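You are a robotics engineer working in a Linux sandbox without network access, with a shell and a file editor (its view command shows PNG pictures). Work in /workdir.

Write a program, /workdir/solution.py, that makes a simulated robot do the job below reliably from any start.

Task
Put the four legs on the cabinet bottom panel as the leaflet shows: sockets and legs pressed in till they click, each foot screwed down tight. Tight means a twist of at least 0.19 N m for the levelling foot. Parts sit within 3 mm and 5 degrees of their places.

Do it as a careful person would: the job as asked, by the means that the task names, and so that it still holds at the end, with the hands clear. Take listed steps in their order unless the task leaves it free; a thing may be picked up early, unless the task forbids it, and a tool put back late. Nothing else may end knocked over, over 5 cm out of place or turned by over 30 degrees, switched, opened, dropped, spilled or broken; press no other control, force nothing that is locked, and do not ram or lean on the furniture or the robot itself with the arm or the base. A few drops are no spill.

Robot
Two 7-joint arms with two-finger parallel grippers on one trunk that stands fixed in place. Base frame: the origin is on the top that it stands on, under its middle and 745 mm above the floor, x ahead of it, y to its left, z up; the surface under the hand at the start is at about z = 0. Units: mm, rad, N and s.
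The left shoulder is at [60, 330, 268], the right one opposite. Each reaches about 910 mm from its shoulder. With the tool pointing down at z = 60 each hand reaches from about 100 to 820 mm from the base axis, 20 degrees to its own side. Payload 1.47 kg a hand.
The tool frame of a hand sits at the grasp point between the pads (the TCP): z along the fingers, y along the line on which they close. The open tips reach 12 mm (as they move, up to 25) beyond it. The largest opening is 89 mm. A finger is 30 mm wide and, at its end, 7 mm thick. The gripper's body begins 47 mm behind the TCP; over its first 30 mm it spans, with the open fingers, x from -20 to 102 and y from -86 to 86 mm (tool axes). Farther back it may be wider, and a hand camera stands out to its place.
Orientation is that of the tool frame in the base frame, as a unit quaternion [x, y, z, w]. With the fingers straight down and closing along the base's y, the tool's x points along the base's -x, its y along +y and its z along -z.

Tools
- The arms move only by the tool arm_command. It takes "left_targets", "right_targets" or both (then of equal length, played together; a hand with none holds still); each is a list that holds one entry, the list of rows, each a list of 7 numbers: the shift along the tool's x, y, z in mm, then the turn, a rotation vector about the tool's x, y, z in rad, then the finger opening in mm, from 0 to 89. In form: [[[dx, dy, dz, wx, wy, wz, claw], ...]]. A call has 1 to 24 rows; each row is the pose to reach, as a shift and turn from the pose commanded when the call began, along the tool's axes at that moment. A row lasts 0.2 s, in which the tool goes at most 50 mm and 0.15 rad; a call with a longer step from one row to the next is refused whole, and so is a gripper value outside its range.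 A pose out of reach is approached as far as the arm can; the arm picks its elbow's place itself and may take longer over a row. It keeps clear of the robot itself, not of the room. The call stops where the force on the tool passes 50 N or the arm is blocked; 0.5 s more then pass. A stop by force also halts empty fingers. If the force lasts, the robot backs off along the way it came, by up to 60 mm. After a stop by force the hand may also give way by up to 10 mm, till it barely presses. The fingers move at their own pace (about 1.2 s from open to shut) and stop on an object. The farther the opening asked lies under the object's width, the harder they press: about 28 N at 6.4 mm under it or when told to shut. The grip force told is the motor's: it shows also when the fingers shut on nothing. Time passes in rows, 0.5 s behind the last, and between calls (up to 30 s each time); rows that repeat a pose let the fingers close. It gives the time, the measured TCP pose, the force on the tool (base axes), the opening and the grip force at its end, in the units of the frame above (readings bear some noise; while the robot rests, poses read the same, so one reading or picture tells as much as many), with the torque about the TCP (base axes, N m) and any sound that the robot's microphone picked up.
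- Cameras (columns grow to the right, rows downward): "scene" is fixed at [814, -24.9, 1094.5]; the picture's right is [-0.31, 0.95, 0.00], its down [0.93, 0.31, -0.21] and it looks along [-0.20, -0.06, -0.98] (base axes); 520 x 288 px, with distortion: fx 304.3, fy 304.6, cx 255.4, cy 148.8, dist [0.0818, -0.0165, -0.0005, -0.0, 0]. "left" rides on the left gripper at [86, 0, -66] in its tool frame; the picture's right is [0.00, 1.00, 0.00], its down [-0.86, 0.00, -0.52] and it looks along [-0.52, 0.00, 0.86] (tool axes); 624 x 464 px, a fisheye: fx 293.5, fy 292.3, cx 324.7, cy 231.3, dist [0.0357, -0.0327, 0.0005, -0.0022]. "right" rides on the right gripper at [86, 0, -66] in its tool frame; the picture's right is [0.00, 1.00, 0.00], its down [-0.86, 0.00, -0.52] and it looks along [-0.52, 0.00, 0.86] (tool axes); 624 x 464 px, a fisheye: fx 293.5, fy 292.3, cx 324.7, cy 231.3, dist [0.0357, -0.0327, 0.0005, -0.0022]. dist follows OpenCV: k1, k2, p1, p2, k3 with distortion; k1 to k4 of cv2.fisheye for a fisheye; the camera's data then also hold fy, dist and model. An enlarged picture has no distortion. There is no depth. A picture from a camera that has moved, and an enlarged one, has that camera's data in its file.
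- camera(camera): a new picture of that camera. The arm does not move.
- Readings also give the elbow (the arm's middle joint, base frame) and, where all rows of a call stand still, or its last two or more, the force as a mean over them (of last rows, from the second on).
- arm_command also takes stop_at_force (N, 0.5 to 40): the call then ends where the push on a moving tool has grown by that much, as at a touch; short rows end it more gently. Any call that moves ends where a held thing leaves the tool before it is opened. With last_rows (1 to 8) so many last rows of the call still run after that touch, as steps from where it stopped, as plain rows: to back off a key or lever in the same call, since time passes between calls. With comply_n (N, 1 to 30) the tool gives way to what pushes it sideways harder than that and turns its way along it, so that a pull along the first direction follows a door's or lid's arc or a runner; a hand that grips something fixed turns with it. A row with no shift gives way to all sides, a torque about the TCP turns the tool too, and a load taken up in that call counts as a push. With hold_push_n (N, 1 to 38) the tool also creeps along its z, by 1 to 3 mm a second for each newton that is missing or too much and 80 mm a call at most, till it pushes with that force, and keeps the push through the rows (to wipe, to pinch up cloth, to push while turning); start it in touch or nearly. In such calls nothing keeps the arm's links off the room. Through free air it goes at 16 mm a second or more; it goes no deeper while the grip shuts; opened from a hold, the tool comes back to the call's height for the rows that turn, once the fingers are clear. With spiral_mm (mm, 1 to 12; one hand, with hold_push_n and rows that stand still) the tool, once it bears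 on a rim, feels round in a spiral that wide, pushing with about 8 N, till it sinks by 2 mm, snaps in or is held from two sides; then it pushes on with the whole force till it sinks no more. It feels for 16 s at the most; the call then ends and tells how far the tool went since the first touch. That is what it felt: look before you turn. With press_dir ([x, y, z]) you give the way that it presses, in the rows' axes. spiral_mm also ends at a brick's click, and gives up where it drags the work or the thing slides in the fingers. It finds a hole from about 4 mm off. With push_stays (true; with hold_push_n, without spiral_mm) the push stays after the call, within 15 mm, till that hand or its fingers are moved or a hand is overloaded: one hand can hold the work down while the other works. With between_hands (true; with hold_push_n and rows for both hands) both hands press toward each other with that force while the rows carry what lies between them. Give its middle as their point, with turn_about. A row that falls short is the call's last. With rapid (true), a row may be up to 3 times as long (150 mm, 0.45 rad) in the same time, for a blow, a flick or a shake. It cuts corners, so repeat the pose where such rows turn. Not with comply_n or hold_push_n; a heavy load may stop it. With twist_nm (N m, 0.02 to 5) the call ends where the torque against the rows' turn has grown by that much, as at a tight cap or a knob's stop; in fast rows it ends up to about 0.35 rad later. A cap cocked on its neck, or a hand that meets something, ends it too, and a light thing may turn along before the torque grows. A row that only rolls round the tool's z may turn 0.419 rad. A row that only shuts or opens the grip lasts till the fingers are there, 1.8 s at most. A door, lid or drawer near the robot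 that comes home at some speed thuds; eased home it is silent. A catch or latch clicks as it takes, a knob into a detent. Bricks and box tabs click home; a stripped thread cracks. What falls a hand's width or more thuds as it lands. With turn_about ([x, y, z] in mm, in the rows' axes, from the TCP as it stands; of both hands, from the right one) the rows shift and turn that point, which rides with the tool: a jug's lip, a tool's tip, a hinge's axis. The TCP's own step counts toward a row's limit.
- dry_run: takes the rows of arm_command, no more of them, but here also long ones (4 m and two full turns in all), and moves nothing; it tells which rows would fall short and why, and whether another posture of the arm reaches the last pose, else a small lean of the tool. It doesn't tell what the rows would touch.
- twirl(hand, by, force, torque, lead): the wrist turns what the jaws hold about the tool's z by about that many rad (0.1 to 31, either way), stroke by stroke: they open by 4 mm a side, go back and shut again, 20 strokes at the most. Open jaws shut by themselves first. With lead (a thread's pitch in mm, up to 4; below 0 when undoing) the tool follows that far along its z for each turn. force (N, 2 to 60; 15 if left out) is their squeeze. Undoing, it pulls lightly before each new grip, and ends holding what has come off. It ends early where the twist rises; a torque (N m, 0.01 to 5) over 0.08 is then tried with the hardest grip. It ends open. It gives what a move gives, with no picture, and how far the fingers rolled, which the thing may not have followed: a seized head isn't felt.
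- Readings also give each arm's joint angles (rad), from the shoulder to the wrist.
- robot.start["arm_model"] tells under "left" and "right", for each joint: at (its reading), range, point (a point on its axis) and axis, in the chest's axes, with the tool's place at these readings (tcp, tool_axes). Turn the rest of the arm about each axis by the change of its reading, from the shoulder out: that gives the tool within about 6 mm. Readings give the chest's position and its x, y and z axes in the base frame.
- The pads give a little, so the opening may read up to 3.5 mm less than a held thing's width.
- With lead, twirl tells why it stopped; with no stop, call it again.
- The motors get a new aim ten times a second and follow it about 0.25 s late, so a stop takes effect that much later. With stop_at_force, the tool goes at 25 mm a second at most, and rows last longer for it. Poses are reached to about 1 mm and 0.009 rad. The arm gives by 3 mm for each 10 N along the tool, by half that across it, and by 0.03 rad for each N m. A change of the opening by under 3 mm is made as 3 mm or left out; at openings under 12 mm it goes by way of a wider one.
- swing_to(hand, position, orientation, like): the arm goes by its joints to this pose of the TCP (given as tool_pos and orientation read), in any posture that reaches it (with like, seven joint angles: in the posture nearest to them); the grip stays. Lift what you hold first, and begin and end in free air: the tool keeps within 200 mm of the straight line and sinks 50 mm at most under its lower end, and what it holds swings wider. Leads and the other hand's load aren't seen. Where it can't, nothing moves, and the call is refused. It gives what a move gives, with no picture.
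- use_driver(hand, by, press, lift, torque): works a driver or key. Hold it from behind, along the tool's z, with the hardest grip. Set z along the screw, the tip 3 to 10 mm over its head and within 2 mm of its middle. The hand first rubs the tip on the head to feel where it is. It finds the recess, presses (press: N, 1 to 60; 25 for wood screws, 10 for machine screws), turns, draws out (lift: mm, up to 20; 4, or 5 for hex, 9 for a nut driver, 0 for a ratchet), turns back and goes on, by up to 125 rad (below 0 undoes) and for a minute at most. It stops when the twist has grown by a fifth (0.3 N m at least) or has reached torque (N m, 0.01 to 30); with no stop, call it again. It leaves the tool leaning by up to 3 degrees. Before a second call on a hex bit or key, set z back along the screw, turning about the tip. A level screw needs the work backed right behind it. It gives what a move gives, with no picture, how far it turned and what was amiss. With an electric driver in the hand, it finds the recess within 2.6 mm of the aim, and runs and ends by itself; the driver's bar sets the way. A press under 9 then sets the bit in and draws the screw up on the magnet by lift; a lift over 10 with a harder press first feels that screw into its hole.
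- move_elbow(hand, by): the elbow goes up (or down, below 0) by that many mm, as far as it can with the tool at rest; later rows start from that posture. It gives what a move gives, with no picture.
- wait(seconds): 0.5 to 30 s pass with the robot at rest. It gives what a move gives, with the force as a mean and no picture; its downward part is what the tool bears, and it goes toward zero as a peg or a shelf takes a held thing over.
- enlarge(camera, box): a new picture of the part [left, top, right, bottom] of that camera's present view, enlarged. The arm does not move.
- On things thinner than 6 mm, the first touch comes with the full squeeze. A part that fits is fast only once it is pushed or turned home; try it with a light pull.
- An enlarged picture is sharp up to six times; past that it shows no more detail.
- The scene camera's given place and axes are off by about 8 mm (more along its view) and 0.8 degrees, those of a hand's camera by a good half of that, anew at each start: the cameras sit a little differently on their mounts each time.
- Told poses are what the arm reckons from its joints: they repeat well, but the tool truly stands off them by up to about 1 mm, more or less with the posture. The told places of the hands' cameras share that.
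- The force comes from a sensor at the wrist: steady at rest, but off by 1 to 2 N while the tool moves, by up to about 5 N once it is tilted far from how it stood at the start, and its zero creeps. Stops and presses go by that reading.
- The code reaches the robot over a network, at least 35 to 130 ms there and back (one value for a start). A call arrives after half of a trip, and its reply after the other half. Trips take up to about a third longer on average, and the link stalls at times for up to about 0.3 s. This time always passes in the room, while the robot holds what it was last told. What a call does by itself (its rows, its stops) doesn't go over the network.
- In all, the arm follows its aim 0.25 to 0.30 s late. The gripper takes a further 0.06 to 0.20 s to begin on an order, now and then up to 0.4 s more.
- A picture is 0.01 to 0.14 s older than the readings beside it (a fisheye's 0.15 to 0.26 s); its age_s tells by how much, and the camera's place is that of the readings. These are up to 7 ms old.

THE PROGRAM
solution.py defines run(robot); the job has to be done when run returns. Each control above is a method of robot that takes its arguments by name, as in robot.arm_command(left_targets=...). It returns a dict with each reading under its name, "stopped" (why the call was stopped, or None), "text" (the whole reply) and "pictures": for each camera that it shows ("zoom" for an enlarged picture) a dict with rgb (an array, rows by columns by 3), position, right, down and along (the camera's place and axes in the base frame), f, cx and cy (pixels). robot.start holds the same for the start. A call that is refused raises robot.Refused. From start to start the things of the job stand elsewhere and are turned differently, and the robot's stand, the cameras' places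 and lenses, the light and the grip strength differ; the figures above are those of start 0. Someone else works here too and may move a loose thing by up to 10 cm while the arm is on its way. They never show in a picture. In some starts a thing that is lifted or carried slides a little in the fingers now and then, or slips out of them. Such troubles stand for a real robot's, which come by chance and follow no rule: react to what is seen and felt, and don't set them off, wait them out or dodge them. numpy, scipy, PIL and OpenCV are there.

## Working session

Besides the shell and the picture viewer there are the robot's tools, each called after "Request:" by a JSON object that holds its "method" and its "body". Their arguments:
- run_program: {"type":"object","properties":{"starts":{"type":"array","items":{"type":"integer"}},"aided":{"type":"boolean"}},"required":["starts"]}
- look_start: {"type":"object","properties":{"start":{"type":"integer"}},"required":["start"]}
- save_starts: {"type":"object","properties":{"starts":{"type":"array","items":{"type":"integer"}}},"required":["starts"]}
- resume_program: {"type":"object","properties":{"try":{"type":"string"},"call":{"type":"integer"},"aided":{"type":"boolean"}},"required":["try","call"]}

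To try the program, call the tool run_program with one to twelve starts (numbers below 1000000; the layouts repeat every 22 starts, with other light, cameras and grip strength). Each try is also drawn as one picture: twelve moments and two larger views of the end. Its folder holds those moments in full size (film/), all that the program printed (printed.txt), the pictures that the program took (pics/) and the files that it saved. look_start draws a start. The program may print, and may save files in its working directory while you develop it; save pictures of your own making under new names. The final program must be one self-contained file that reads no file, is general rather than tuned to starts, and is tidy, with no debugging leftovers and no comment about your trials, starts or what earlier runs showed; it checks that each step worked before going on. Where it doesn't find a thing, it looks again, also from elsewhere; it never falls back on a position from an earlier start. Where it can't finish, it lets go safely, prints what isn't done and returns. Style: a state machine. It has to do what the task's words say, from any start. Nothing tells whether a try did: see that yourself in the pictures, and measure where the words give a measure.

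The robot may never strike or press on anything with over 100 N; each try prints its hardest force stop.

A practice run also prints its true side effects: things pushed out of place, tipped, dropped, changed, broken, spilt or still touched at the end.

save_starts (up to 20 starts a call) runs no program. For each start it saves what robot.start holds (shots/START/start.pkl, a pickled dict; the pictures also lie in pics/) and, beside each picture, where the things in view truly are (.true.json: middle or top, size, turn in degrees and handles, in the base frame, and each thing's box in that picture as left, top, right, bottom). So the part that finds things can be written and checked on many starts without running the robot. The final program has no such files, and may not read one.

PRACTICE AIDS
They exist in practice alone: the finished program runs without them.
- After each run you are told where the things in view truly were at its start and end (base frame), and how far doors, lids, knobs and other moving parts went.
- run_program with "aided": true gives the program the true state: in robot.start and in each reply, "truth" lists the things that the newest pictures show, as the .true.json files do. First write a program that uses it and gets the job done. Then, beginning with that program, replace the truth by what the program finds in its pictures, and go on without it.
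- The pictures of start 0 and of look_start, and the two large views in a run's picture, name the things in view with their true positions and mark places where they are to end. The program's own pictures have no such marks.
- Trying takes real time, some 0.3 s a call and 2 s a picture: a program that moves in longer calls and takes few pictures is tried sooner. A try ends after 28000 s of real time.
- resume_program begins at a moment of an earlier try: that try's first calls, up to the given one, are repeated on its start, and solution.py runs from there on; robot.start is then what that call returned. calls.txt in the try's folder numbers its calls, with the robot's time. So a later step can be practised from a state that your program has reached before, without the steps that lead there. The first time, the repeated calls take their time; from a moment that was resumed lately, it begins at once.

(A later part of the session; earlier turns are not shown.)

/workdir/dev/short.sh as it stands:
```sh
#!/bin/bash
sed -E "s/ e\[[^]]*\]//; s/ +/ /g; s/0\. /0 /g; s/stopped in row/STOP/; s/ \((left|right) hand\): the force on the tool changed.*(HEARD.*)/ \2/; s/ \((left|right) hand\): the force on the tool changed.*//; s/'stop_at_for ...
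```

```bash
cd /workdir; cp /tmp/final_v077.py solution.py; cut -c1-230 runs/082_start313/log.txt | sed -n 1,130p
```

```text
PLAN the near right foot
VERIFY the near right foot
  #1 798.0 r n2 [ -0.15   0.1  -27.85   0.     0.     0.    74.9 ]  -> [405.6, -243.9, 210.3] tilt[-6  0] F[0.2, 0.6, -0.7] T[-0.11, 0.06, -0.01] g74.9 j7 0.77 e[0.18 -0.36 0.06]  
  #2 799.0 r n2 [ 0.    0.    0.    0.    0.   -0.55 74.9 ]  -> [405.4, -244.4, 209.8] tilt[-4 -8] F[0.4, 0.5, -0.2] T[-0.1, 0.07, -0.01] g74.9 j7 0.25 e[0.26 -0.36 -0.01]  
RESEAT_LEG the near right foot
  #3 800.1 r n2 [ -0.18   0.36 -45.2    0.     0.     0.    71.  ]  -> [405.4, -244.7, 255.9] tilt[-4 -6] F[0.3, 0.5, 0.0] T[-0.09, 0.04, -0.01] g70.7 j7 0.25 e[0.26 -0.40 -0.01]  
     way [0] of 3 [ 406.13 -237.7    99.98] yaw -90 lean 60
  #5 801.6 r n4 [ 0.    0.    0.    0.    0.    1.57 71.  ]  -> [405.4, -244.5, 255.2] tilt[-10  -1] F[0.0, 0.4, -0.7] T[-0.08, 0.03, 0.0] g70.7 j7 1.75 e[0.02 -0.40 0.20]  
  #6 804.2 r n10 [-45.83  -0.41   0.13   0.01   1.05   0.    71.  ]  -> [406.8, -198.5, 255.4] tilt[   5 -866] F[1.6, -2.4, -0.2] T[0.13, 0.13, -0.23] g70.7 j7 2.58 e[0.17 0.23 0.70]  
  #7 806.2 r n7 [-115.09    1.58   66.69    0.      0.      0.     71.  ]  -> [405.2, -200.2, 121.4] tilt[   2 -868] F[1.5, -2.5, -0.4] T[0.1, 0.12, -0.22] g70.7 j7 2.81 e[0.23 0.48 0.61]  
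  #8 807.3 r n2 [ 0.08 -0.93 -1.81  0.    0.    0.   71.  ]  -> [406.7, -198.1, 123.0] tilt[   3 -866] F[1.4, -2.5, -0.4] T[0.11, 0.11, -0.19] g70.7 j7 2.81 e[0.23 0.48 0.61]  
  #9 811.3 r n17 [-0.17  0.72 45.81  0.    0.    0.   71.  ] {'stop_at_force': 5} -> [406.3, -238.0, 99.9] tilt[   3 -868] F[1.3, -2.3, -0.3] T[0.11, 0.1, -0.17] g70.7 j7 2.83 e[0.15 0.46 0.61]  
  #10 813.1 r n2 [0. 0. 0. 0. 0. 0. 0.]  -> [406.1, -237.8, 100.1] tilt[   2 -868] F[0.5, -2.2, 0.3] T[0.08, 0.14, -0.2] g34.7 j7 2.83 e[0.15 0.46 0.61]  
  #11 815.7 r n10 [0. 0. 0. 0. 0. 0. 0.] {'hold_push_n': 23, 'comply_n': 1.5, 'press_dir': [-0.8677970308424887, 0.0005144084403015947, 0.49691855333134494]} -> [405.8, -237.5, 99.7] tilt[   3 -871] F[1.6, -3.2, 21.4] T[0.1, 0.09,
  #12 818.4 r n2 [ 0.  0.  0.  0.  0.  0. 71.]  -> [405.0, -237.6, 100.2] tilt[   3 -871] F[1.1, -2.5, -0.4] T[0.11, 0.1, -0.16] g71.3 j7 2.83 e[0.16 0.46 0.60]  
  #13 819.8 r n2 [ 0.   0.   0.   0.   0.   0.  87.3]  -> [405.0, -237.6, 100.2] tilt[   3 -871] F[1.1, -2.7, -0.5] T[0.11, 0.1, -0.16] g87.1 j7 2.83 e[0.16 0.46 0.60]  
  #14 821.4 r n5 [ -0.   -0.  -45.    0.    0.    0.   87.3]  -> [402.6, -199.1, 113.6] tilt[  -3 -871] F[1.2, -2.6, -0.2] T[0.14, 0.1, -0.18] g87.1 j7 2.83 e[0.24 0.50 0.61]  
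  #15 822.2 r n1 [ 39.17   0.4  -22.14   0.     0.     0.    87.3 ]  -> [402.6, -199.8, 159.2] tilt[   2 -870] F[1.3, -2.3, -0.5] T[0.07, 0.1, -0.18] g87.1 j7 2.74 e[0.23 0.39 0.63]  
  #16 823.6 r n4 [ 83.34   0.64 -47.24   0.     0.     0.    87.3 ]  -> [402.5, -199.3, 255.0] tilt[   1 -869] F[1.4, -2.6, 0.0] T[0.15, 0.1, -0.2] g87.1 j7 2.56 e[0.22 0.22 0.64]  
  #17 826.2 r n10 [ 0.    0.    0.    0.01 -1.05  0.   87.3 ]  -> [402.7, -199.7, 254.5] tilt[ 4 -7] F[0.5, 0.4, -0.3] T[-0.1, 0.09, -0.01] g87.1 j7 1.83 e[0.04 -0.38 0.29]  
  #18 827.6 r n4 [ 0.    0.    0.    0.    0.   -1.56 87.3 ]  -> [403.0, -199.8, 254.1] tilt[-4 -4] F[0.3, 0.4, -0.5] T[-0.08, 0.05, -0.02] g87.1 j7 0.33 e[0.27 -0.36 0.08]  
  #19 828.9 r n2 [ 0.  0.  0.  0.  0.  0. 76.]  -> [402.9, -199.5, 254.2] tilt[-4 -6] F[0.2, 0.3, -0.3] T[-0.08, 0.04, -0.01] g76.3 j7 0.34 e[0.27 -0.36 0.08]  
VERIFY the near right foot
  #20 830.1 r n3 [ 3.16 44.98 29.21  0.01  0.    0.   76.  ]  -> [406.5, -244.8, 225.4] tilt[-2  6] F[0.3, 0.5, -0.6] T[-0.09, 0.05, -0.01] g76.3 j7 0.23 e[0.23 -0.38 0.01]  
  #21 look 0 right [('leg socket', [404.0, -245.0, 27.0], 90.0, 0), ('cabinet leg', [404.0, -245.0, 79.0], 19.0, 0), ('levelling foot', [404.0, -245.0, 130.0], 109.0, 0)]
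     locate ['FOOT'] [ 405.22 -244.61  149.73] [0.07 0.   0.  ] moved [-0.91  0.04 -0.52] share 0.79
SCREW the near right foot
  #22 832.3 r n7 [ 0.    0.    0.    0.    0.   -2.58 38.  ]  -> [405.5, -244.5, 225.3] tilt[ 2 -1] F[0.3, 0.3, -0.3] T[-0.06, 0.05, -0.01] g38.3 j7 -2.20 e[0.66 -0.41 -0.38]  
  #23 833.3 r n2 [ 0.23 -0.25 27.55  0.    0.    0.   38.  ]  -> [405.3, -244.3, 197.9] tilt[ 2 -1] F[0.3, 0.8, -0.5] T[-0.15, 0.06, -0.02] g38.3 j7 -2.20 e[0.66 -0.38 -0.39]  
  #24 837.9 r n22 [ 0.05 -0.01 26.65  0.    0.    0.   38.  ] {'stop_at_force': 1.5} -> [406.0, -244.3, 176.5] tilt[2 1] F[-0.3, 0.4, 0.4] T[-0.11, 0.03, 0.0] g38.3 j7 -2.20 e[0.66 -0.35 -0.40] stopped in row 20 (right hand): the 
  #25 841.2 r n12 [ 0.   0.   0.   0.   0.   4.7 38. ] {'hold_push_n': np.float64(2.1)} -> [405.5, -244.4, 176.1] tilt[0 4] F[0.2, 1.1, 1.4] T[-0.13, 0.02, -0.01] g38.3 j7 2.27 e[-0.05 -0.33 0.28]  
  #26 842.2 r n2 [-0.03  0.02 -7.    0.    0.    0.   38.  ]  -> [405.1, -244.5, 182.6] tilt[-1  6] F[0.4, 0.2, -0.1] T[-0.05, 0.08, -0.02] g38.3 j7 2.26 e[-0.05 -0.34 0.28]  
  #27 845.3 r n12 [ 0.    0.    0.    0.    0.   -4.61 38.  ]  -> [405.4, -244.1, 182.9] tilt[0 0] F[0.3, 0.2, -0.1] T[-0.05, 0.06, -0.01] g38.3 j7 -2.13 e[0.63 -0.35 -0.37]  
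  #28 846.3 r n2 [-0.16 -0.51  2.3   0.    0.    0.   38.  ]  -> [405.3, -245.0, 180.8] tilt[0 0] F[0.0, 0.1, -0.4] T[-0.04, 0.01, -0.01] g38.3 j7 -2.13 e[0.63 -0.35 -0.37]  
  #29 848.2 r n10 [ 0.    0.    9.55  0.    0.    0.   38.  ] {'stop_at_force': 1.5} -> [405.2, -244.9, 176.1] tilt[0 0] F[-0.1, 0.0, 0.4] T[-0.06, 0.05, -0.02] g38.3 j7 -2.13 e[0.63 -0.34 -0.37] stopped in row 7 (right hand): the
  #30 851.6 r n12 [ 0.   0.   0.   0.   0.   4.7 38. ] {'hold_push_n': np.float64(2.2)} -> [405.9, -245.0, 176.0] tilt[3 4] F[0.8, 1.1, 2.5] T[-0.11, 0.0, 0.01] g38.3 j7 2.35 e[-0.08 -0.34 0.30]  
  #31 852.6 r n2 [-0.03 -0.   -7.    0.    0.    0.   38.  ]  -> [405.1, -245.1, 182.5] tilt[2 5] F[0.3, 0.5, -0.6] T[-0.11, 0.06, -0.02] g38.3 j7 2.34 e[-0.07 -0.35 0.30]  
TIGHTEN the near right foot
  #32 854.5 r n6 [ 0.   0.   0.   0.   0.  -2.2 68. ]  -> [405.4, -244.9, 182.4] tilt[-2  0] F[0.3, 0.6, -0.9] T[-0.12, 0.06, -0.01] g68.4 j7 0.23 e[0.23 -0.33 0.01]  
  #33 855.5 r n2 [-0.17 -0.3   2.15  0.    0.    0.   68.  ]  -> [405.4, -244.8, 180.0] tilt[-4  2] F[0.5, 0.7, -0.6] T[-0.12, 0.09, -0.01] g68.4 j7 0.24 e[0.23 -0.33 0.01]  
  #34 857.7 r n8 [ 0.12  0.06 30.75  0.    0.    0.   68.  ] {'stop_at_force': 3} -> [405.3, -244.7, 149.9] tilt[-4  2] F[0.5, 0.2, -0.5] T[-0.05, 0.08, 0.0] g68.4 j7 0.24 e[0.23 -0.27 0.01]  
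  #35 858.7 r n2 [ 0.  0.  0.  0.  0.  0. 68.]  -> [404.9, -244.8, 149.7] tilt[-2  2] F[0.3, 0.4, -0.6] T[-0.07, 0.06, -0.01] g68.4 j7 0.24 e[0.23 -0.27 0.01]  
  #36 look 1 right [('leg socket', [404.0, -245.0, 27.0], 90.0, 0), ('cabinet leg', [404.0, -245.0, 79.0], 19.0, 0), ('levelling foot', [404.0, -245.0, 129.0], 35.0, 0)]
     off centre -0.11
     locate ['FOOT'] [ 405.39 -244.93  149.43] [0. 0. 0.] moved [-0.74 -0.29 -0.82] share 0.71
  #37 860.1 r n2 [ 0.  0.  0.  0.  0.  0. 60.]  -> [404.9, -244.8, 149.6] tilt[-2  2] F[0.3, 0.4, -0.5] T[-0.08, 0.06, 0.0] g60.5 j7 0.24 e[0.23 -0.27 0.01]  
  #38 861.1 r n2 [ 0.  0.  0.  0.  0.  0. 57.]  -> [404.9, -244.8, 149.6] tilt[-2  2] F[0.2, 0.4, -0.6] T[-0.08, 0.05, -0.01] g57.2 j7 0.24 e[0.23 -0.27 0.01]  
  #39 862.5 r n2 [0. 0. 0. 0. 0. 0. 0.]  -> [405.0, -245.1, 149.8] tilt[-4  0] F[-1.8, -1.8, 0.5] T[-0.07, 0.03, 0.01] g54.7 j7 0.24 e[0.23 -0.27 0.01]  
  #40 863.3 r n1 [0.   0.   0.   0.   0.   0.05 0.  ]  -> [405.3, -244.3, 149.5] tilt[-2  0] F[0.1, 0.5, -0.6] T[-0.16, 0.15, -0.01] g54.7 j7 0.29 e[0.22 -0.27 0.02]  HEARD pop
  #41 864.7 r n2 [ 0.   0.   0.   0.   0.   0.  75.3]  -> [405.3, -244.4, 149.4] tilt[-4  0] F[0.6, 0.4, -0.9] T[-0.09, 0.1, -0.01] g75.6 j7 0.29 e[0.23 -0.27 0.02]  
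  #42 865.7 r n2 [ -0.13   0.   -32.85   0.     0.     0.    75.3 ]  -> [405.0, -244.5, 182.4] tilt[-2  2] F[0.6, 0.1, -0.3] T[-0.05, 0.12, -0.02] g75.6 j7 0.29 e[0.22 -0.33 0.02]  
VERIFY the near right foot
  #43 866.8 r n2 [ -0.06  -0.05 -27.85   0.     0.     0.    75.3 ]  -> [404.9, -244.5, 210.7] tilt[-2  2] F[0.6, 0.4, -0.5] T[-0.08, 0.09, -0.01] g75.6 j7 0.29 e[0.22 -0.37 0.02]  
  #44 867.6 r n1 [ 0.    0.    0.    0.    0.   -0.05 75.3 ]  -> [405.1, -244.5, 210.7] tilt[-2  0] F[0.3, -0.1, -0.4] T[-0.01, 0.06, -0.02] g75.6 j7 0.24 e[0.23 -0.37 0.01]  
RESEAT_LEG the near right foot
  #45 868.7 r n2 [ -0.09   0.   -44.3    0.     0.     0.    71.  ]  -> [404.9, -244.5, 254.5] tilt[0 2] F[0.5, 0.4, -0.8] T[-0.09, 0.09, -0.02] g71.6 j7 0.24 e[0.23 -0.41 0.01]  
     way [0] of 3 [ 406.13 -237.7    99.98] yaw -90 lean 60
  #47 870.2 r n4 [ 0.    0.    0.    0.    0.    1.57 71.  ]  -> [405.3, -245.4, 254.3] tilt[0 6] F[0.4, -0.1, 0.0] T[-0.03, 0.09, -0.02] g71.6 j7 1.71 e[-0.04 -0.42 0.25]  
  #48 872.8 r n10 [-46.73  -0.7   -0.44   0.     1.06   0.    71.  ]  -> [406.5, -197.7, 255.1] tilt[   3 -867] F[1.4, -2.4, -0.5] T[0.08, 0.11, -0.21] g71.6 j7 2.59 e[0.11 0.25 0.78]  
  #49 874.8 r n7 [-114.65    0.35   66.88    0.      0.      0.     71.  ]  -> [405.1, -199.3, 121.7] tilt[   1 -868] F[1.0, -2.7, -0.2] T[0.14, 0.08, -0.16] g71.6 j7 2.83 e[0.18 0.50 0.68]  
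  #50 876.3 r n4 [ 0.27 -1.03 -0.88  0.    0.    0.   71.  ]  -> [405.8, -199.0, 123.1] tilt[   1 -868] F[1.2, -2.2, -0.3] T[0.1, 0.09, -0.18] g71.6 j7 2.83 e[0.18 0.50 0.68]  
  #51 880.3 r n17 [-0.85 -0.27 45.08  0.    0.    0.   71.  ] {'stop_at_force': 5} -> [406.6, -237.7, 99.4] tilt[   1 -868] F[1.4, -2.5, -0.7] T[0.09, 0.11, -0.21] g71.6 j7 2.83 e[0.12 0.47 0.64]  
  #52 882.1 r n2 [0. 0. 0. 0. 0. 0. 0.]  -> [406.4, -237.6, 99.5] tilt[   0 -867] F[0.0, -2.9, 0.5] T[0.11, 0.13, -0.19] g34.7 j7 2.83 e[0.12 0.47 0.64]  
  #53 884.7 r n10 [0. 0. 0. 0. 0. 0. 0.] {'hold_push_n': 23, 'comply_n': 1.5, 'press_dir': [-0.8674401333025468, -0.0026408617885690933, 0.49753456260351797]} -> [405.0, -238.0, 99.3] tilt[   2 -871] F[0.4, -3.9, 24.2] T[0.16, 0.1
  #54 886.7 r n2 [ 0.  0.  0.  0.  0.  0. 71.]  -> [405.0, -238.0, 99.3] tilt[   2 -871] F[1.3, -2.9, -0.5] T[0.13, 0.11, -0.2] g71.3 j7 2.84 e[0.13 0.47 0.63]  
  #55 888.2 r n2 [ 0.   0.   0.   0.   0.   0.  87.3]  -> [405.0, -238.0, 99.2] tilt[   2 -871] F[1.4, -2.9, -0.5] T[0.13, 0.11, -0.2] g87.1 j7 2.84 e[0.13 0.47 0.63]  
  #56 889.8 r n5 [ -0.    0.  -45.    0.    0.    0.   87.3]  -> [402.9, -199.9, 113.0] tilt[  -1 -870] F[0.8, -2.6, -0.4] T[0.12, 0.06, -0.12] g87.1 j7 2.83 e[0.21 0.51 0.65]  
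  #57 890.6 r n1 [ 39.15   0.41 -22.19   0.     0.     0.    87.3 ]  -> [402.3, -200.3, 157.8] tilt[   1 -870] F[0.8, -2.5, -0.3] T[0.1, 0.07, -0.12] g87.1 j7 2.75 e[0.19 0.40 0.67]  
  #58 892.0 r n4 [ 84.55   1.03 -47.93   0.     0.     0.    87.3 ]  -> [402.0, -200.2, 255.4] tilt[   1 -870] F[1.0, -2.8, -0.9] T[0.07, 0.08, -0.15] g87.1 j7 2.56 e[0.19 0.22 0.68]  
  #59 894.6 r n10 [ 0.    0.    0.    0.01 -1.06  0.01 87.3 ]  -> [403.0, -199.7, 255.4] tilt[4 4] F[0.4, 0.4, -0.3] T[-0.08, 0.08, -0.01] g87.1 j7 1.81 e[0.00 -0.39 0.32]  
  #60 896.0 r n4 [ 0.    0.    0.    0.    0.   -1.57 87.3 ]  -> [402.4, -199.9, 255.5] tilt[4 0] F[0.4, 0.4, -0.9] T[-0.08, 0.07, -0.02] g87.1 j7 0.32 e[0.25 -0.37 0.10]  
  #61 897.4 r n2 [ 0.  0.  0.  0.  0.  0. 76.]  -> [402.4, -199.9, 255.5] tilt[4 0] F[0.1, 0.2, -0.7] T[-0.04, 0.03, -0.02] g76.0 j7 0.33 e[0.24 -0.37 0.10]  
VERIFY the near right foot
  #62 898.6 r n3 [ 3.52 44.75 30.26  0.    0.    0.   76.  ]  -> [405.9, -245.5, 224.6] tilt[4 2] F[0.8, 0.4, -0.9] T[-0.08, 0.13, -0.01] g76.0 j7 0.23 e[0.20 -0.38 0.04]  
  #63 look 2 right [('leg socket', [404.0, -245.0, 27.0], 90.0, 0), ('cabinet leg', [404.0, -245.0, 79.0], 17.0, 0), ('levelling foot', [404.0, -245.0, 129.0], 32.0, 0)]
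     locate ['FOOT'] [ 405.59 -244.54  149.22] [0.07 0.   0.  ] moved [-0.54  0.1  -1.03] share 0.83
SCREW the near right foot
  #64 900.8 r n7 [ 0.    0.    0.    0.    0.   -2.58 38.  ]  -> [405.7, -244.4, 224.9] tilt[6 0] F[0.4, 0.4, -0.7] T[-0.09, 0.07, -0.02] g38.0 j7 -2.21 e[0.60 -0.41 -0.33]  
  #65 901.8 r n2 [ 0.16 -0.28 27.15  0.    0.    0.   38.  ]  -> [405.5, -245.5, 197.7] tilt[ 6 -2] F[0.3, 0.6, -0.1] T[-0.11, 0.05, -0.01] g38.0 j7 -2.21 e[0.60 -0.38 -0.34]  
  #66 903.2 r n4 [ 0.44  0.85 -0.05  0.    0.    0.   38.  ]  -> [406.1, -244.4, 198.4] tilt[6 0] F[0.4, 0.2, -0.1] T[-0.05, 0.07, -0.02] g38.0 j7 -2.21 e[0.60 -0.38 -0.33]  
  #67 907.9 r n22 [ 0.14 -0.1  27.15  0.    0.    0.   38.  ] {'stop_at_force': 1.5} -> [406.4, -244.3, 175.9] tilt[6 0] F[0.0, 0.2, 0.3] T[-0.08, 0.08, 0.0] g38.0 j7 -2.22 e[0.60 -0.34 -0.34] stopped in row 20 (right hand): the f
  #68 911.5 r n12 [ 0.   0.   0.   0.   0.   4.7 38. ] {'hold_push_n': np.float64(2.5)} -> [406.0, -244.5, 175.4] tilt[6 1] F[0.5, 0.7, 3.1] T[-0.07, 0.14, 0.03] g38.3 j7 2.27 e[-0.10 -0.34 0.33]  HEARD pop
  #69 912.5 r n2 [-0.03 -0.03 -7.    0.    0.    0.   38.  ]  -> [405.6, -243.8, 180.9] tilt[6 1] F[0.3, 0.1, -0.8] T[-0.03, 0.06, -0.02] g38.0 j7 2.26 e[-0.10 -0.35 0.33]  
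VERIFY the near right foot
  #70 913.5 r n2 [ -0.13  -0.14 -29.35   0.     0.     0.    38.  ]  -> [405.6, -244.0, 211.0] tilt[9 0] F[0.2, 0.4, -0.3] T[-0.09, 0.04, -0.02] g38.0 j7 2.25 e[-0.10 -0.39 0.31]  
  #71 915.3 r n6 [ 0.    0.    0.    0.    0.   -2.13 38.  ]  -> [406.0, -244.1, 210.2] tilt[2 2] F[-0.1, 0.5, -0.4] T[-0.09, 0.0, -0.02] g38.0 j7 0.23 e[0.23 -0.37 0.01]  
RESEAT_LEG the near right foot
  #72 916.5 r n2 [  0.09  -0.09 -44.8    0.     0.     0.    71.  ]  -> [405.5, -244.0, 255.2] tilt[6 2] F[0.3, 0.7, -0.9] T[-0.13, 0.06, -0.02] g71.3 j7 0.23 e[0.23 -0.41 0.02]  
     way [0] of 3 [ 406.13 -237.7    99.98] yaw -90 lean 60
  #74 918.0 r n4 [ 0.    0.    0.    0.    0.    1.58 71.  ]  -> [406.0, -244.6, 254.9] tilt[3 0] F[0.2, -0.1, -0.2] T[-0.02, 0.04, -0.02] g71.3 j7 1.72 e[-0.05 -0.42 0.26]  
  #75 920.8 r n10 [-45.93   0.13  -0.1    0.     1.05  -0.01  71.  ]  -> [406.4, -198.2, 255.3] tilt[   4 -867] F[1.5, -2.5, -0.5] T[0.1, 0.11, -0.21] g71.3 j7 2.59 e[0.10 0.24 0.78]  
  #76 922.8 r n7 [-114.99    0.41   66.68    0.      0.      0.     71.  ]  -> [405.4, -198.7, 121.9] tilt[   5 -867] F[0.9, -2.8, -0.1] T[0.17, 0.07, -0.14] g71.3 j7 2.83 e[0.17 0.50 0.68]  
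  #77 926.6 r n16 [ 0.45 -0.49 44.74  0.    0.    0.   71.  ] {'stop_at_force': 5} -> [406.1, -237.6, 100.8] tilt[   5 -866] F[1.2, -2.9, -0.6] T[0.13, 0.09, -0.18] g71.3 j7 2.84 e[0.09 0.47 0.68]  
  #78 928.4 r n2 [0. 0. 0. 0. 0. 0. 0.]  -> [405.8, -237.5, 100.9] tilt[   5 -867] F[-0.3, -2.8, 0.8] T[0.11, 0.14, -0.19] g34.4 j7 2.84 e[0.09 0.48 0.68]  
  #79 931.0 r n10 [0. 0. 0. 0. 0. 0. 0.] {'hold_push_n': 23, 'comply_n': 1.5, 'press_dir': [-0.8668340451922019, -0.0003841037080011267, 0.49859662108769376]} -> [405.4, -237.3, 100.5] tilt[   4 -871] F[0.5, -3.3, 24.1] T[0.19, 0.
  #80 933.5 r n2 [ 0.  0.  0.  0.  0.  0. 71.]  -> [404.9, -237.4, 100.8] tilt[   3 -869] F[1.2, -2.6, -0.1] T[0.16, 0.1, -0.18] g71.3 j7 2.85 e[0.10 0.48 0.67]  
  #81 934.9 r n2 [ 0.   0.   0.   0.   0.   0.  87.3]  -> [404.9, -237.4, 100.8] tilt[   3 -869] F[1.3, -2.7, -0.5] T[0.13, 0.1, -0.19] g87.1 j7 2.85 e[0.10 0.48 0.67]  
  #82 936.5 r n5 [ -0.   -0.  -45.    0.    0.    0.   87.3]  -> [402.8, -199.6, 113.8] tilt[  -2 -869] F[1.0, -2.5, -0.3] T[0.13, 0.07, -0.15] g87.1 j7 2.84 e[0.18 0.52 0.68]  
  #83 937.3 r n1 [ 39.09   0.35 -22.29   0.     0.     0.    87.3 ]  -> [402.7, -199.6, 159.3] tilt[  -2 -868] F[0.7, -2.9, -0.6] T[0.11, 0.06, -0.13] g87.1 j7 2.76 e[0.16 0.41 0.70]  
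  #84 938.7 r n4 [ 83.07   0.74 -47.51   0.     0.     0.    87.3 ]  -> [402.3, -199.6, 254.9] tilt[  -2 -869] F[1.4, -2.8, -0.7] T[0.09, 0.11, -0.21] g87.1 j7 2.57 e[0.15 0.23 0.72]  
  #85 941.4 r n10 [ 0.    0.    0.    0.01 -1.05  0.   87.3 ]  -> [403.1, -199.8, 254.8] tilt[1 1] F[0.4, 0.6, -0.3] T[-0.11, 0.07, -0.02] g87.1 j7 1.80 e[-0.03 -0.39 0.35]  
  #86 942.8 r n4 [ 0.    0.    0.    0.    0.   -1.56 87.3 ]  -> [402.8, -199.6, 254.9] tilt[-2 -2] F[0.3, 0.5, -0.4] T[-0.11, 0.06, -0.02] g87.1 j7 0.32 e[0.21 -0.37 0.13]  
  #87 944.2 r n2 [ 0.  0.  0.  0.  0.  0. 76.]  -> [402.8, -199.5, 254.9] tilt[-2 -2] F[0.5, 0.5, -0.4] T[-0.09, 0.08, -0.01] g76.3 j7 0.32 e[0.21 -0.37 0.13]  
VERIFY the near right foot
  #88 945.4 r n3 [ 3.48 45.08 29.73  0.    0.    0.   76.  ]  -> [405.9, -244.4, 224.8] tilt[-2 -2] F[0.2, 0.2, -0.9] T[-0.06, 0.06, -0.01] g76.3 j7 0.22 e[0.17 -0.38 0.07]  
  #89 look 3 right [('leg socket', [404.0, -245.0, 27.0], 90.0, 0), ('cabinet leg', [404.0, -245.0, 79.0], -83.0, 0), ('levelling foot', [404.0, -245.0, 129.0], -71.0, 0)]
     locate ['FOOT'] [ 405.68 -244.47  149.17] [0.07 0.   0.  ] moved [-0.44  0.17 -1.08] share 0.84
SCREW the near right foot
  #90 947.6 r n7 [ 0.    0.    0.    0.    0.   -2.57 38.  ]  -> [406.1, -244.6, 225.3] tilt[-1 -2] F[0.2, 0.1, -0.7] T[-0.03, 0.03, -0.01] g38.3 j7 -2.22 e[0.57 -0.40 -0.29]  
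  #91 948.6 r n2 [ 0.43 -0.06 27.55  0.    0.    0.   38.  ]  -> [405.6, -244.8, 197.4] tilt[-1 -2] F[0.4, 0.5, -0.3] T[-0.1, 0.07, -0.01] g38.3 j7 -2.22 e[0.56 -0.37 -0.30]  
  #92 953.3 r n22 [ 0.01  0.05 26.15  0.    0.    0.   38.  ] {'stop_at_force': 1.5} -> [406.3, -244.4, 176.1] tilt[ 1 -2] F[0.0, 0.2, -0.2] T[-0.06, 0.02, -0.02] g38.3 j7 -2.22 e[0.56 -0.33 -0.31] stopped in row 20 (right hand): 
  #93 956.6 r n12 [ 0.   0.   0.   0.   0.   4.7 38. ] {'hold_push_n': np.float64(2.3000000000000003)} -> [406.3, -243.9, 175.6] tilt[ 1 -2] F[0.5, 0.7, 2.3] T[-0.04, 0.02, -0.02] g38.3 j7 2.26 e[-0.13 -0.34 0.36]  HEARD pop
  #94 957.6 r n2 [ 0.01 -0.01 -7.    0.    0.    0.   38.  ]  -> [404.9, -244.1, 181.5] tilt[ 0 -4] F[0.3, 0.5, -0.8] T[-0.09, 0.06, -0.02] g38.3 j7 2.26 e[-0.12 -0.35 0.35]  
VERIFY the near right foot
  #95 958.7 r n2 [  0.11  -0.07 -28.75   0.     0.     0.    38.  ]  -> [405.8, -244.8, 210.0] tilt[ 0 -4] F[-0.3, 0.5, -0.4] T[-0.1, -0.04, -0.02] g38.3 j7 2.25 e[-0.12 -0.39 0.34]  
  #96 960.5 r n6 [ 0.    0.    0.    0.    0.   -2.13 38.  ]  -> [405.5, -244.8, 210.2] tilt[-2  0] F[0.1, 0.3, -0.1] T[-0.08, 0.01, -0.01] g38.3 j7 0.23 e[0.20 -0.36 0.04]  
RESEAT_LEG the near right foot
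  #97 961.6 r n2 [ -0.09  -0.   -44.8    0.     0.     0.    71.  ]  -> [405.4, -244.6, 254.5] tilt[0 2] F[0.5, 0.7, -0.8] T[-0.13, 0.08, -0.01] g71.3 j7 0.23 e[0.20 -0.40 0.04]  
     way [0] of 3 [ 406.13 -237.7    99.98] yaw -90 lean 60
  #99 963.1 r n4 [ 0.    0.    0.    0.    0.    1.57 71.  ]  -> [405.5, -245.1, 254.7] tilt[0 3] F[0.2, 0.6, -0.4] T[-0.12, 0.04, -0.01] g71.3 j7 1.71 e[-0.07 -0.42 0.27]  
  #100 965.7 r n10 [-46.43  -0.37  -0.17   0.     1.05   0.    71.  ]  -> [406.4, -197.8, 255.3] tilt[   1 -869] F[1.4, -2.4, -0.7] T[0.06, 0.11, -0.19] g71.3 j7 2.60 e[0.08 0.26 0.80]  
  #101 967.8 r n7 [-115.08    0.53   66.53    0.      0.      0.     71.  ]  -> [405.5, -199.0, 121.9] tilt[   1 -869] F[1.3, -2.7, -0.8] T[0.07, 0.1, -0.19] g71.3 j7 2.84 e[0.16 0.51 0.70]  
  #102 971.6 r n16 [ 0.07 -0.57 44.48  0.    0.    0.   71.  ] {'stop_at_force': 5} -> [406.1, -237.8, 100.2] tilt[   1 -869] F[1.2, -2.3, -0.5] T[0.08, 0.1, -0.17] g71.3 j7 2.85 e[0.08 0.49 0.69]  
  #103 973.4 r n2 [0. 0. 0. 0. 0. 0. 0.]  -> [406.0, -237.5, 100.3] tilt[   0 -870] F[0.3, -2.4, -0.3] T[0.04, 0.12, -0.18] g34.4 j7 2.85 e[0.08 0.49 0.69]  
  #104 976.0 r n10 [0. 0. 0. 0. 0. 0. 0.] {'hold_push_n': 23, 'comply_n': 1.5, 'press_dir': [-0.8699648240100629, 0.0, 0.493113785028507]} -> [405.6, -237.4, 100.0] tilt[  -1 -872] F[1.2, -3.4, 21.8] T[0.16, 0.07, -0.13] g34.4 j7 
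  #105 978.5 r n2 [ 0.  0.  0.  0.  0.  0. 71.]  -> [405.0, -237.7, 100.3] tilt[  -2 -872] F[0.6, -2.3, -0.5] T[0.07, 0.05, -0.1] g71.3 j7 2.86 e[0.09 0.49 0.68]  
  #106 979.9 r n2 [ 0.   0.   0.   0.   0.   0.  87.3]  -> [405.0, -237.7, 100.2] tilt[  -2 -872] F[0.8, -2.3, -0.7] T[0.05, 0.07, -0.12] g87.1 j7 2.86 e[0.09 0.49 0.68]  
  #107 981.5 r n5 [ -0.    0.  -45.    0.    0.    0.   87.3]  -> [402.1, -199.5, 113.9] tilt[  -5 -869] F[1.3, -2.5, -0.6] T[0.07, 0.1, -0.19] g87.1 j7 2.85 e[0.17 0.53 0.69]  
  #108 982.3 r n1 [ 39.12   0.34 -22.24   0.     0.     0.    87.3 ]  -> [402.4, -199.6, 159.9] tilt[  -5 -869] F[1.6, -2.5, -0.4] T[0.1, 0.12, -0.23] g87.1 j7 2.77 e[0.15 0.41 0.71]  
  #109 983.7 r n4 [ 82.64   0.65 -47.05   0.     0.     0.    87.3 ]  -> [402.8, -199.4, 254.4] tilt[  -5 -869] F[1.0, -2.3, -0.7] T[0.05, 0.08, -0.17] g87.1 j7 2.58 e[0.14 0.23 0.73]  
```

```bash
cd /workdir; cat src/40_arm.py; diff -r /tmp/src_v077 src | head -220
```

```text
# ---------------------------------------------------------------- moving

MOST_ROWS = 22
FINGER_REACH = 24.0   # of half open fingers beyond the TCP
PALM, WRIST = 47.0, 247.0   # behind the TCP
HOVER_Z = 255.0       # at which the hand can turn any way with a part in it
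REACH = 620.0         # of the wrist from the shoulder, with the elbow still well over the leaflet
SHOULDER_X, SHOULDER_Y = 60.0, 330.0
UPPER_ARM_ROLL = {"left": 0.0, "right": -0.7}   # of the third joint


class Setback(Exception):
    """A step didn't go as it should."""


def facing(yaw=0.0):
    """The tool's axes with the fingers down and the camera on the side away from the robot."""
    return turn(UP, np.pi + yaw) @ TOOL_DOWN


def yaw_of(axes):
    return float(np.arctan2(axes[X, Y], -axes[Y, Y]))


class Arm:
    """One arm with its gripper and camera. It keeps its own idea of where the boards lie."""

    def __init__(self, robot, name):
        self.robot, self.name = robot, name
        self.side = 1 if name == "left" else -1
        self.shoulder = np.array([SHOULDER_X, self.side * SHOULDER_Y])
        self.mount = np.zeros(6)
        self.panel = self.holder = None
        self.jaw_middle = 0.0   # along the tool's y, as the camera sees it
        self.claw = 89.0
        self.last_sound = None
        self.pressed = False
        self.note(robot.start)

    def note(self, reply):
        self.position = np.array(reply[f"{self.name}_tool_pos"], float)
        self.axes = Rotation.from_quat(reply[f"{self.name}_orientation"]).as_matrix()
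        self.force = np.array(reply[f"{self.name}_force"], float)
        self.twist = reply[f"{self.name}_wrist_torque"][Z]
        self.gap = reply[f"{self.name}_finger_gap"]
        self.joints = np.array(reply[f"{self.name}_joint angles"], float)
        self.wrist = -self.side * self.joints[6]
        for sound in re.findall("snap|pop", str(reply.get("heard"))):
            self.last_sound = sound

    @property
    def holding(self):
        return self.claw == 0 and self.gap > 20

    @property
    def clicked(self):
        return self.last_sound == "snap"

    @property
    def popped(self):
        return self.last_sound == "pop"

    def look(self):
        return View(self.robot.camera(camera=self.name)["pictures"][self.name], self.mount, self.gap)

    def play(self, steps, **options):
        """Runs rows of shifts and turns, and tells whether a touch that was asked for ended them."""
        rows = [[*map(float, step), float(self.claw)] for step in steps]
        try:
            reply = self.robot.arm_command(**{f"{self.name}_targets": [rows]}, **options)
        except self.robot.Refused as refusal:
            raise Setback(refusal) from refusal
        self.note(reply)
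        stopped = reply["stopped"]
        if stopped and not re.search("as was asked|it sank", stopped):
            raise Setback(stopped)
        return bool(stopped)

    def stand(self, rows=2, **options):
        return self.play(np.zeros((rows, 6)), **options)

    def set_claw(self, opening):
        self.claw = opening
        self.stand()

    def push(self, force, rows=7, **options):
        self.pressed = not self.stand(rows, hold_push_n=force, **options)

    def turn_to(self, axes):
        return Rotation.from_matrix(self.axes.T @ axes).as_rotvec()

    def move(self, position, axes=None, step=40.0, rest=1, **options):
        shift = self.axes.T @ (position - self.position)
        twist = np.zeros(3) if axes is None else self.turn_to(axes)
        twist[np.abs(twist) < 0.0055] = 0.0
        count = int(np.clip(np.ceil(max(np.linalg.norm(shift) / step, np.linalg.norm(twist) / 0.12)), 1, MOST_ROWS))
        shares = np.minimum(np.arange(1, count + rest + 1) / count, 1.0)
        return self.play(np.outer(shares, np.r_[shift, twist]), **options)

    def nudge(self, shift):
        """Makes a small shift along the tool's axes by a detour, as the arm ignores steps under 1 mm."""
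        aim = np.r_[shift, 0.0, 0.0, 0.0]
        detour = aim + [0.0, -np.copysign(3.0, shift[Y]), 0.0, 0.0, 0.0, 0.0]
        self.play([detour, detour, aim, aim])

    def go(self, position, axes=None, within=3.0, step=40.0):
        """Moves in a straight line and corrects till the tool is there."""
        position = np.array(position[:3], float)
        axes = self.axes if axes is None else axes
        for _ in range(5):
            miss = np.abs(position - self.position)
            turned = np.abs(self.turn_to(axes)).max() < 0.006 + 0.005 * within
            if turned and miss[:2].max() <= within and miss[Z] <= within + 0.5:
                return
            if turned and miss.max() < 1.5:
                self.nudge(self.axes.T @ (position - self.position))
            else:
                self.move(position, axes, step)
        if np.linalg.norm(position - self.position) > within + 2:
            raise Setback(f"the {self.name} hand doesn't reach {position.round()}")

    def at_height(self, z):
        return np.array([self.position[X], self.position[Y], z])

    def rise(self, z, step=40.0):
        """Goes straight up. A hard push leaves the commanded pose deep down, so one long row follows it."""
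        if self.pressed:
            self.pressed = False
            self.move(self.position + 45 * UP, step=48, rest=0)
        if self.position[Z] < z - 3:
            self.move(self.at_height(z), step=step, rest=0)

    def settle(self):
        """Takes the working posture. Rolled less, the right shoulder's housing brushes the leaflet;
        rolled much more, an arm can't press smoothly at the panel's near corners."""
        roll = UPPER_ARM_ROLL[self.name]
        if abs(self.joints[2] - roll) < 0.15:
            return
        heading = float(np.arctan2(*(self.position[:2] - self.shoulder)[::-1]))
        try:
            self.note(self.robot.swing_to(hand=self.name, position=self.position.tolist(),
                                          orientation=Rotation.from_matrix(self.axes).as_quat().tolist(),
                                          like=[heading - roll, -0.15, roll, 2.0, 0.0, 1.3, heading]))
        except self.robot.Refused as refusal:
            print(f"The {self.name} arm keeps its posture: {refusal}")

    def travel(self, spot, z, axes, over):
        """Goes to height z above a spot, and crosses over at no less than the height over."""
        if apart(self.position, spot) > 15:
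            self.rise(over)
            self.go([spot[X], spot[Y], max(z, over)], axes, within=12.0)
        self.go([spot[X], spot[Y], z], axes)

    def lower(self, z, force, step=4.0):
        """Goes straight down to z, and tells whether it touched something on the way."""
        return self.move(self.at_height(z), step=step, rest=0, stop_at_force=force)

    def roll(self, angle, step=0.4, **options):
        count = int(np.ceil(abs(angle) / step))
        self.play(np.outer(np.arange(1, count + 1) / count, [0, 0, 0, 0, 0, angle]), **options)

    def wind(self, wrist):
        """Rolls the tool about its own axis till the wrist joint stands at this angle."""
        if abs(wrist - self.wrist) > 0.05:
            self.roll(wrist - self.wrist)

    def wrist_for(self, yaw):
        """The angle of the wrist joint, within its limits, that gives the upright tool this yaw."""
        wanted = self.axes.T @ facing(yaw)[:, X]
        return wrap(self.wrist + np.arctan2(wanted[Y], wanted[X]))

    def face(self, yaw=0.0):
        self.wind(self.wrist_for(yaw))

    def straighten(self):
        """Goes up out of the way, and sets the tool upright and facing ahead."""
        self.rise(HOVER_Z, step=25)
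        self.go(self.position, facing(yaw_of(self.axes)), within=12.0)
        self.face()

    def within_reach(self, spot):
        """The place nearest to a spot over which the hand can stand high."""
        return self.shoulder + (spot[:2] - self.shoulder) * min(1.0, REACH / apart(spot, self.shoulder))

    def can_reach(self, position, axes):
        """Whether the arm can turn the upright tool to these axes, and then bring it to the position."""
        wrist = position - WRIST * axes[:, Z]
        if apart(wrist, self.shoulder) + max(0.0, 290 - wrist[Z]) / 2 > REACH + 10:
            return False
        roll, twist = self.wrist_for(yaw_of(axes)) - self.wrist, self.turn_to(axes)
        shifts = np.outer([0, 0, 0, 1], self.axes.T @ (position - self.position))
        rows = np.c_[shifts, [UP * roll / 2, UP * roll, twist, twist], np.full(4, self.claw)]
        return "every row is in reach" in self.robot.dry_run(**{f"{self.name}_targets": [rows.tolist()]})["text"]

    def hover_over(self, spot):
        self.straighten()
        self.go([*self.within_reach(spot), HOVER_Z], within=12.0)

    def first_way(self, spot, ways):
        """Goes high over a spot, and tells the first of the ways (position, axes) that it can reach, or None."""
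        self.hover_over(spot)
        return next((way for way in ways if self.can_reach(*way)), None)

    def lean_in(self, position, axes):
        """Turns the tool high over a position, and comes straight down to it."""
        self.face(yaw_of(axes))
        self.go([*position[:2], HOVER_Z], axes, within=8.0)
        self.go(position, axes, within=1.0, step=25)


diff -r /tmp/src_v077/45_parts.py src/45_parts.py
108a109
> SHAFT_Z = 96.0    # at which leaning fingers pass under a fitted foot
142a144,154
>     return best_first(ways)
> 
> 
> def ways_to_shaft(seat, side, terrain):
>     """The tool's poses, best first, in which the fingers close on a standing leg below its foot."""
>     hand, ways = hand_points(FEET.opening), []
>     for yaw in YAWS:
>         axes = facing(yaw) @ turn(ASIDE, MOST_LEAN)
>         position = np.r_[seat[:2], SHAFT_Z] - 8 * axes[:, Z]
>         if all(terrain.clears(position + (hand - back * UP) @ axes.T) for back in (0, APPROACH)):
>             ways.append((abs(wrap(yaw + side * 1.3)), position, axes))
diff -r /tmp/src_v077/50_job.py src/50_job.py
7c7
< THREAD, THREAD_PITCH = 9.0, 3.0
---
> THREAD = 9.0                       # that a foot runs down
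22d21
<     knob_down: float = None   # the height of the TCP with the finger tips on a foot that is screwed home
48a48
>     RESEAT_LEG = auto()
289,297d288
<     def touch_knob(self, highest, lowest):
<         """Sets the finger tips on the knob from above, and tells the force that was read in free air."""
<         arm = self.arm
<         arm.go([*self.part[:2], highest + 4.5], within=0.8)
<         in_air = arm.force[Z]
<         if not arm.lower(lowest - 3, 1.5, step=1):
<             raise Setback("the knob isn't there")
<         return in_air
< 
300,304c291,295
<         arm, task = self.arm, self.task
<         task.placed = True
<         lowest = task.knob_down or self.kind.fitted_top + THREAD + FINGER_REACH
<         highest = lowest + 10
<         arm.rise(highest + 6)
---
>         arm = self.arm
>         self.task.placed = True
>         home = self.kind.fitted_top + FINGER_REACH
>         level = home + THREAD + 10
>         arm.rise(level + 6)
308,314c299,308
<             in_air = self.touch_knob(highest, lowest)
<             task.knob_down = task.knob_down or min(arm.position[Z], lowest + 2) - THREAD
<             needed = (arm.position[Z] - task.knob_down) / THREAD_PITCH * 2 * np.pi / 0.75 + 0.3
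<             arm.roll(np.clip(needed, 0.8, 2 * SWEEP), hold_push_n=max(2.6 + in_air, 1.0))
<             highest = lowest = arm.position[Z]
<             arm.rise(highest + 7, step=4)
<             if needed < 2 * SWEEP:
---
>             arm.go([*self.part[:2], level + 4.5], within=0.8)
>             in_air = arm.force[Z]
>             if not arm.lower(home - 3, 1.5, step=1):
>                 raise Setback("the knob isn't there")
>             arm.roll(2 * SWEEP, hold_push_n=max(2.6 + in_air, 1.0))
>             sunk, level = level - arm.position[Z], arm.position[Z]
>             arm.rise(level + 7, step=4)
>             if arm.popped:
>                 return State.VERIFY
>             if sunk < 0.6 and level < home + 4:
345c339
<         for _ in range(16):
---
>         for _ in range(10):
363c357
<             return State.GIVE_UP
---
>             return State.RESEAT_LEG
404a399,424
>     def grip_leaning(self, position, axes):
>         arm = self.arm
>         arm.lean_in(position - APPROACH * axes[:, Z], axes)
>         arm.move(position, step=3, stop_at_force=5)
>         if np.linalg.norm(arm.position - position) > 8:
>             raise Setback("the fingers met something")
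>         arm.set_claw(0.0)
>         if not arm.holding:
>             raise Setback("the grip failed")
> 
>     def reseat_leg(self):
>         """Presses a leg back into its catch. A push on its foot doesn't do that, so the hand leans in below it."""
>         arm = self.arm
>         self.task.fast, arm.claw = False, FEET.opening
>         others = [(shape, pose) for shape, pose in self.known_things() if apart(pose, self.seat) > 30]
>         way = arm.first_way(self.seat, ways_to_shaft(self.seat, arm.side, Terrain(others)))
>         if way is None:
>             return State.GIVE_UP
>         self.grip_leaning(*way)
>         for force in (23, 32):
>             if not arm.clicked:
>                 arm.push(force, rows=10, comply_n=1.5, press_dir=(-UP @ arm.axes).tolist())
>         arm.set_claw(FEET.opening)
>         self.withdraw()
>         return State.VERIFY
> 
475,482c495
<         position, axes = way
<         arm.lean_in(position - APPROACH * axes[:, Z], axes)
<         arm.move(position, step=3, stop_at_force=5)
<         if np.linalg.norm(arm.position - position) > 8:
<             raise Setback("the fingers met something")
<         arm.set_claw(0.0)
<         if not arm.holding:
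<             raise Setback("the grip failed")
---
>         self.grip_leaning(*way)
```

```bash
cd /workdir; cat /tmp/pops.py | head -40; cat dev/mkres2.py; cat dev/lg.sh; cat dev/build.sh; grep -n "pop" runs/080_start31[34]/log.txt | cut -c1-200
```

```text
import re,glob,sys
import numpy as np
for f in sorted(glob.glob('runs/0*/log.txt')):
    if int(f[5:8])<40 or 66<=int(f[5:8])<=72: continue
    L=open(f).read().split('\n'); state=''
    for i,l in enumerate(L):
        if re.match('[A-Z_]+ the',l): state=l.split()[0]
        if 'HEARD pop' in l:
            nxt=[k for k in range(i+1,min(i+14,len(L))) if 'HEARD' in L[k]]
            ok=nxt and 'snap' in L[nxt[0]]
            d=nxt[0]-i if ok else -1
            rel=re.search(r"n(\d+) \[([^]]*)\]",L[nxt[0]])[2].split()[-1] if ok and ' n' in L[nxt[0]] else ''
            if not ok or d!=1: print(f[5:-8],state,l.split()[0],d,rel)
            else: print('.',end='')
# mkres2.py run call task state -> /tmp/res.py : resumes the job at that state of a foot's task
import sys,pickle,numpy as np
run,call,task,state=sys.argv[1],int(sys.argv[2]),sys.argv[3],sys.argv[4]
V=[v for v in pickle.load(open(f'/workdir/runs/{run}/views.pkl','rb')) if v['call']<=call]
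st={}
for a in ('left','right'):
    v=[x for x in V if x['arm']==a and x['holder'] is not None][-1]
    st[a]=[v['mount'].tolist(),v['panel'].tolist(),v['holder'].tolist()]
open('/tmp/res.py','w').write(f'''

_ST={st!r}
def _resume(self):
    _D['job']=self
    for arm in self.arms:
        arm.mount, arm.panel, arm.holder = map(np.array, _ST[arm.name]); arm.claw = arm.gap
    i=[str(t) for t in self.tasks].index({task!r})
    for t in self.tasks[:i]: t.done=True
    self.task=self.tasks[i]; self.arm=self.task.arm; self.plan(); self.task.placed=True
    self.seat=np.array({V[-1]['seat'].tolist()}); self.part=np.array({V[-1]['part'].tolist()}); self.arm.last_sound='pop'
    plan=Job.plan
    Job.plan=lambda s: State.PARK if s.tasks[i].done else plan(s)
    return State.{state}
Job.calibrate=_resume
''')
#!/bin/bash
# lg.sh run from to
awk -v a=$2 -v b=$3 'match($0,/#[0-9]+ /){n=substr($0,RSTART+1,RLENGTH-2)+0} n>=a&&n<=b' /workdir/runs/$1/log.txt | /workdir/dev/short.sh ${4:-200} | head -90
#!/bin/bash
cd /workdir
if [ "$1" = final ]; then cat src/*.py > solution.py; else cat src/*.py dev/dbg.py $1 > solution.py; fi
python3 -c "import ast;ast.parse(open('solution.py').read())" && python3 -m pyflakes solution.py 2>/dev/null | head
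runs/080_start313/log.txt:782:  #566 794.3 r n1 [0.   0.   0.   0.   0.   0.05 0.  ]  -> [405.8, -244.5, 149.3] tilt[-11  -1] F[0.1, 0.6, -0.1] T[-0.03, 0.04, 0.0] g55.6 j7 0.78 e[0.18 -0.26 0.06]  HE
runs/080_start314/log.txt:561:  #404 547.0 l n1 [0.   0.   0.   0.   0.   0.05 0.  ]  -> [405.2, 94.9, 149.5] tilt[-6 -1] F[0.2, -0.6, 0.3] T[0.1, 0.05, 0.02] g54.9 j7 0.36 e[0.23 -0.07 0.36]  HEARD p
runs/080_start314/log.txt:587:  #421 563.8 l n1 [0.   0.   0.   0.   0.   0.05 0.  ]  -> [405.5, 94.3, 149.8] tilt[-4  2] F[-0.3, 1.0, 2.9] T[0.07, 0.05, 0.03] g55.6 j7 0.52 e[0.22 -0.07 0.38]  HEARD 
```

```bash
cd /workdir; ls runs | awk -F_ '{print $1}' | uniq -c | awk '{printf "%s(%s) ", $2, $1}'; echo; grep -c "pop" runs/*/log.txt 2>/dev/null | grep -v ":0" | tr '\n' ' '
```

```text
003(1) 004(1) 005(1) 006(1) 007(1) 008(3) 009(1) 010(1) 011(1) 012(1) 013(1) 014(1) 015(1) 016(1) 017(1) 018(1) 019(1) 020(1) 021(1) 022(1) 023(1) 024(1) 025(1) 026(1) 027(1) 028(1) 029(1) 030(1) 031(1) 032(4) 033(6) 034(1) 035(1) 036(1) 037(1) 038(1) 039(1) 040(6) 041(8) 042(1) 043(1) 044(1) 045(1) 046(1) 047(1) 048(1) 049(1) 050(10) 051(4) 052(1) 053(4) 054(4) 055(6) 056(4) 057(6) 058(10) 059(4) 060(6) 061(11) 062(2) 063(4) 064(4) 065(4) 066(1) 067(1) 068(1) 069(1) 070(1) 071(1) 072(1) 073(1) 074(1) 075(1) 076(6) 077(11) 078(1) 079(1) 080(12) 081(1) 082(1) 
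runs/033_start26/log.txt:1 runs/033_start27/log.txt:1 runs/033_start28/log.txt:1 runs/033_start29/log.txt:1 runs/033_start30/log.txt:1 runs/035_start27/log.txt:1 runs/036_start27/log.txt:1 runs/037_start27/log.txt:1 runs/040_start33/log.txt:2 runs/041_start38/log.txt:2 runs/041_start39/log.txt:3 runs/041_start40/log.txt:4 runs/041_start41/log.txt:5 runs/041_start42/log.txt:3 runs/041_start43/log.txt:3 runs/041_start44/log.txt:6 runs/041_start45/log.txt:6 runs/050_start47/log.txt:2 runs/050_start49/log.txt:1 runs/050_start50/log.txt:2 runs/056_start23/log.txt:3 runs/058_start100/log.txt:1 runs/058_start106/log.txt:1 runs/058_start62/log.txt:1 runs/059_start102/log.txt:1 runs/059_start50/log.txt:1 runs/060_start100/log.txt:1 runs/060_start102/log.txt:4 runs/060_start43/log.txt:2 runs/060_start50/log.txt:2 runs/063_start102/log.txt:1 runs/063_start202/log.txt:1 runs/063_start206/log.txt:1 runs/063_start210/log.txt:4 runs/064_start102/log.txt:2 runs/064_start202/log.txt:3 runs/064_start206/log.txt:2 runs/064_start50/log.txt:3 runs/065_start41/log.txt:3 runs/071_start41/log.txt:1 runs/080_start313/log.txt:1 runs/080_start314/log.txt:2 runs/082_start313/log.txt:6 
```

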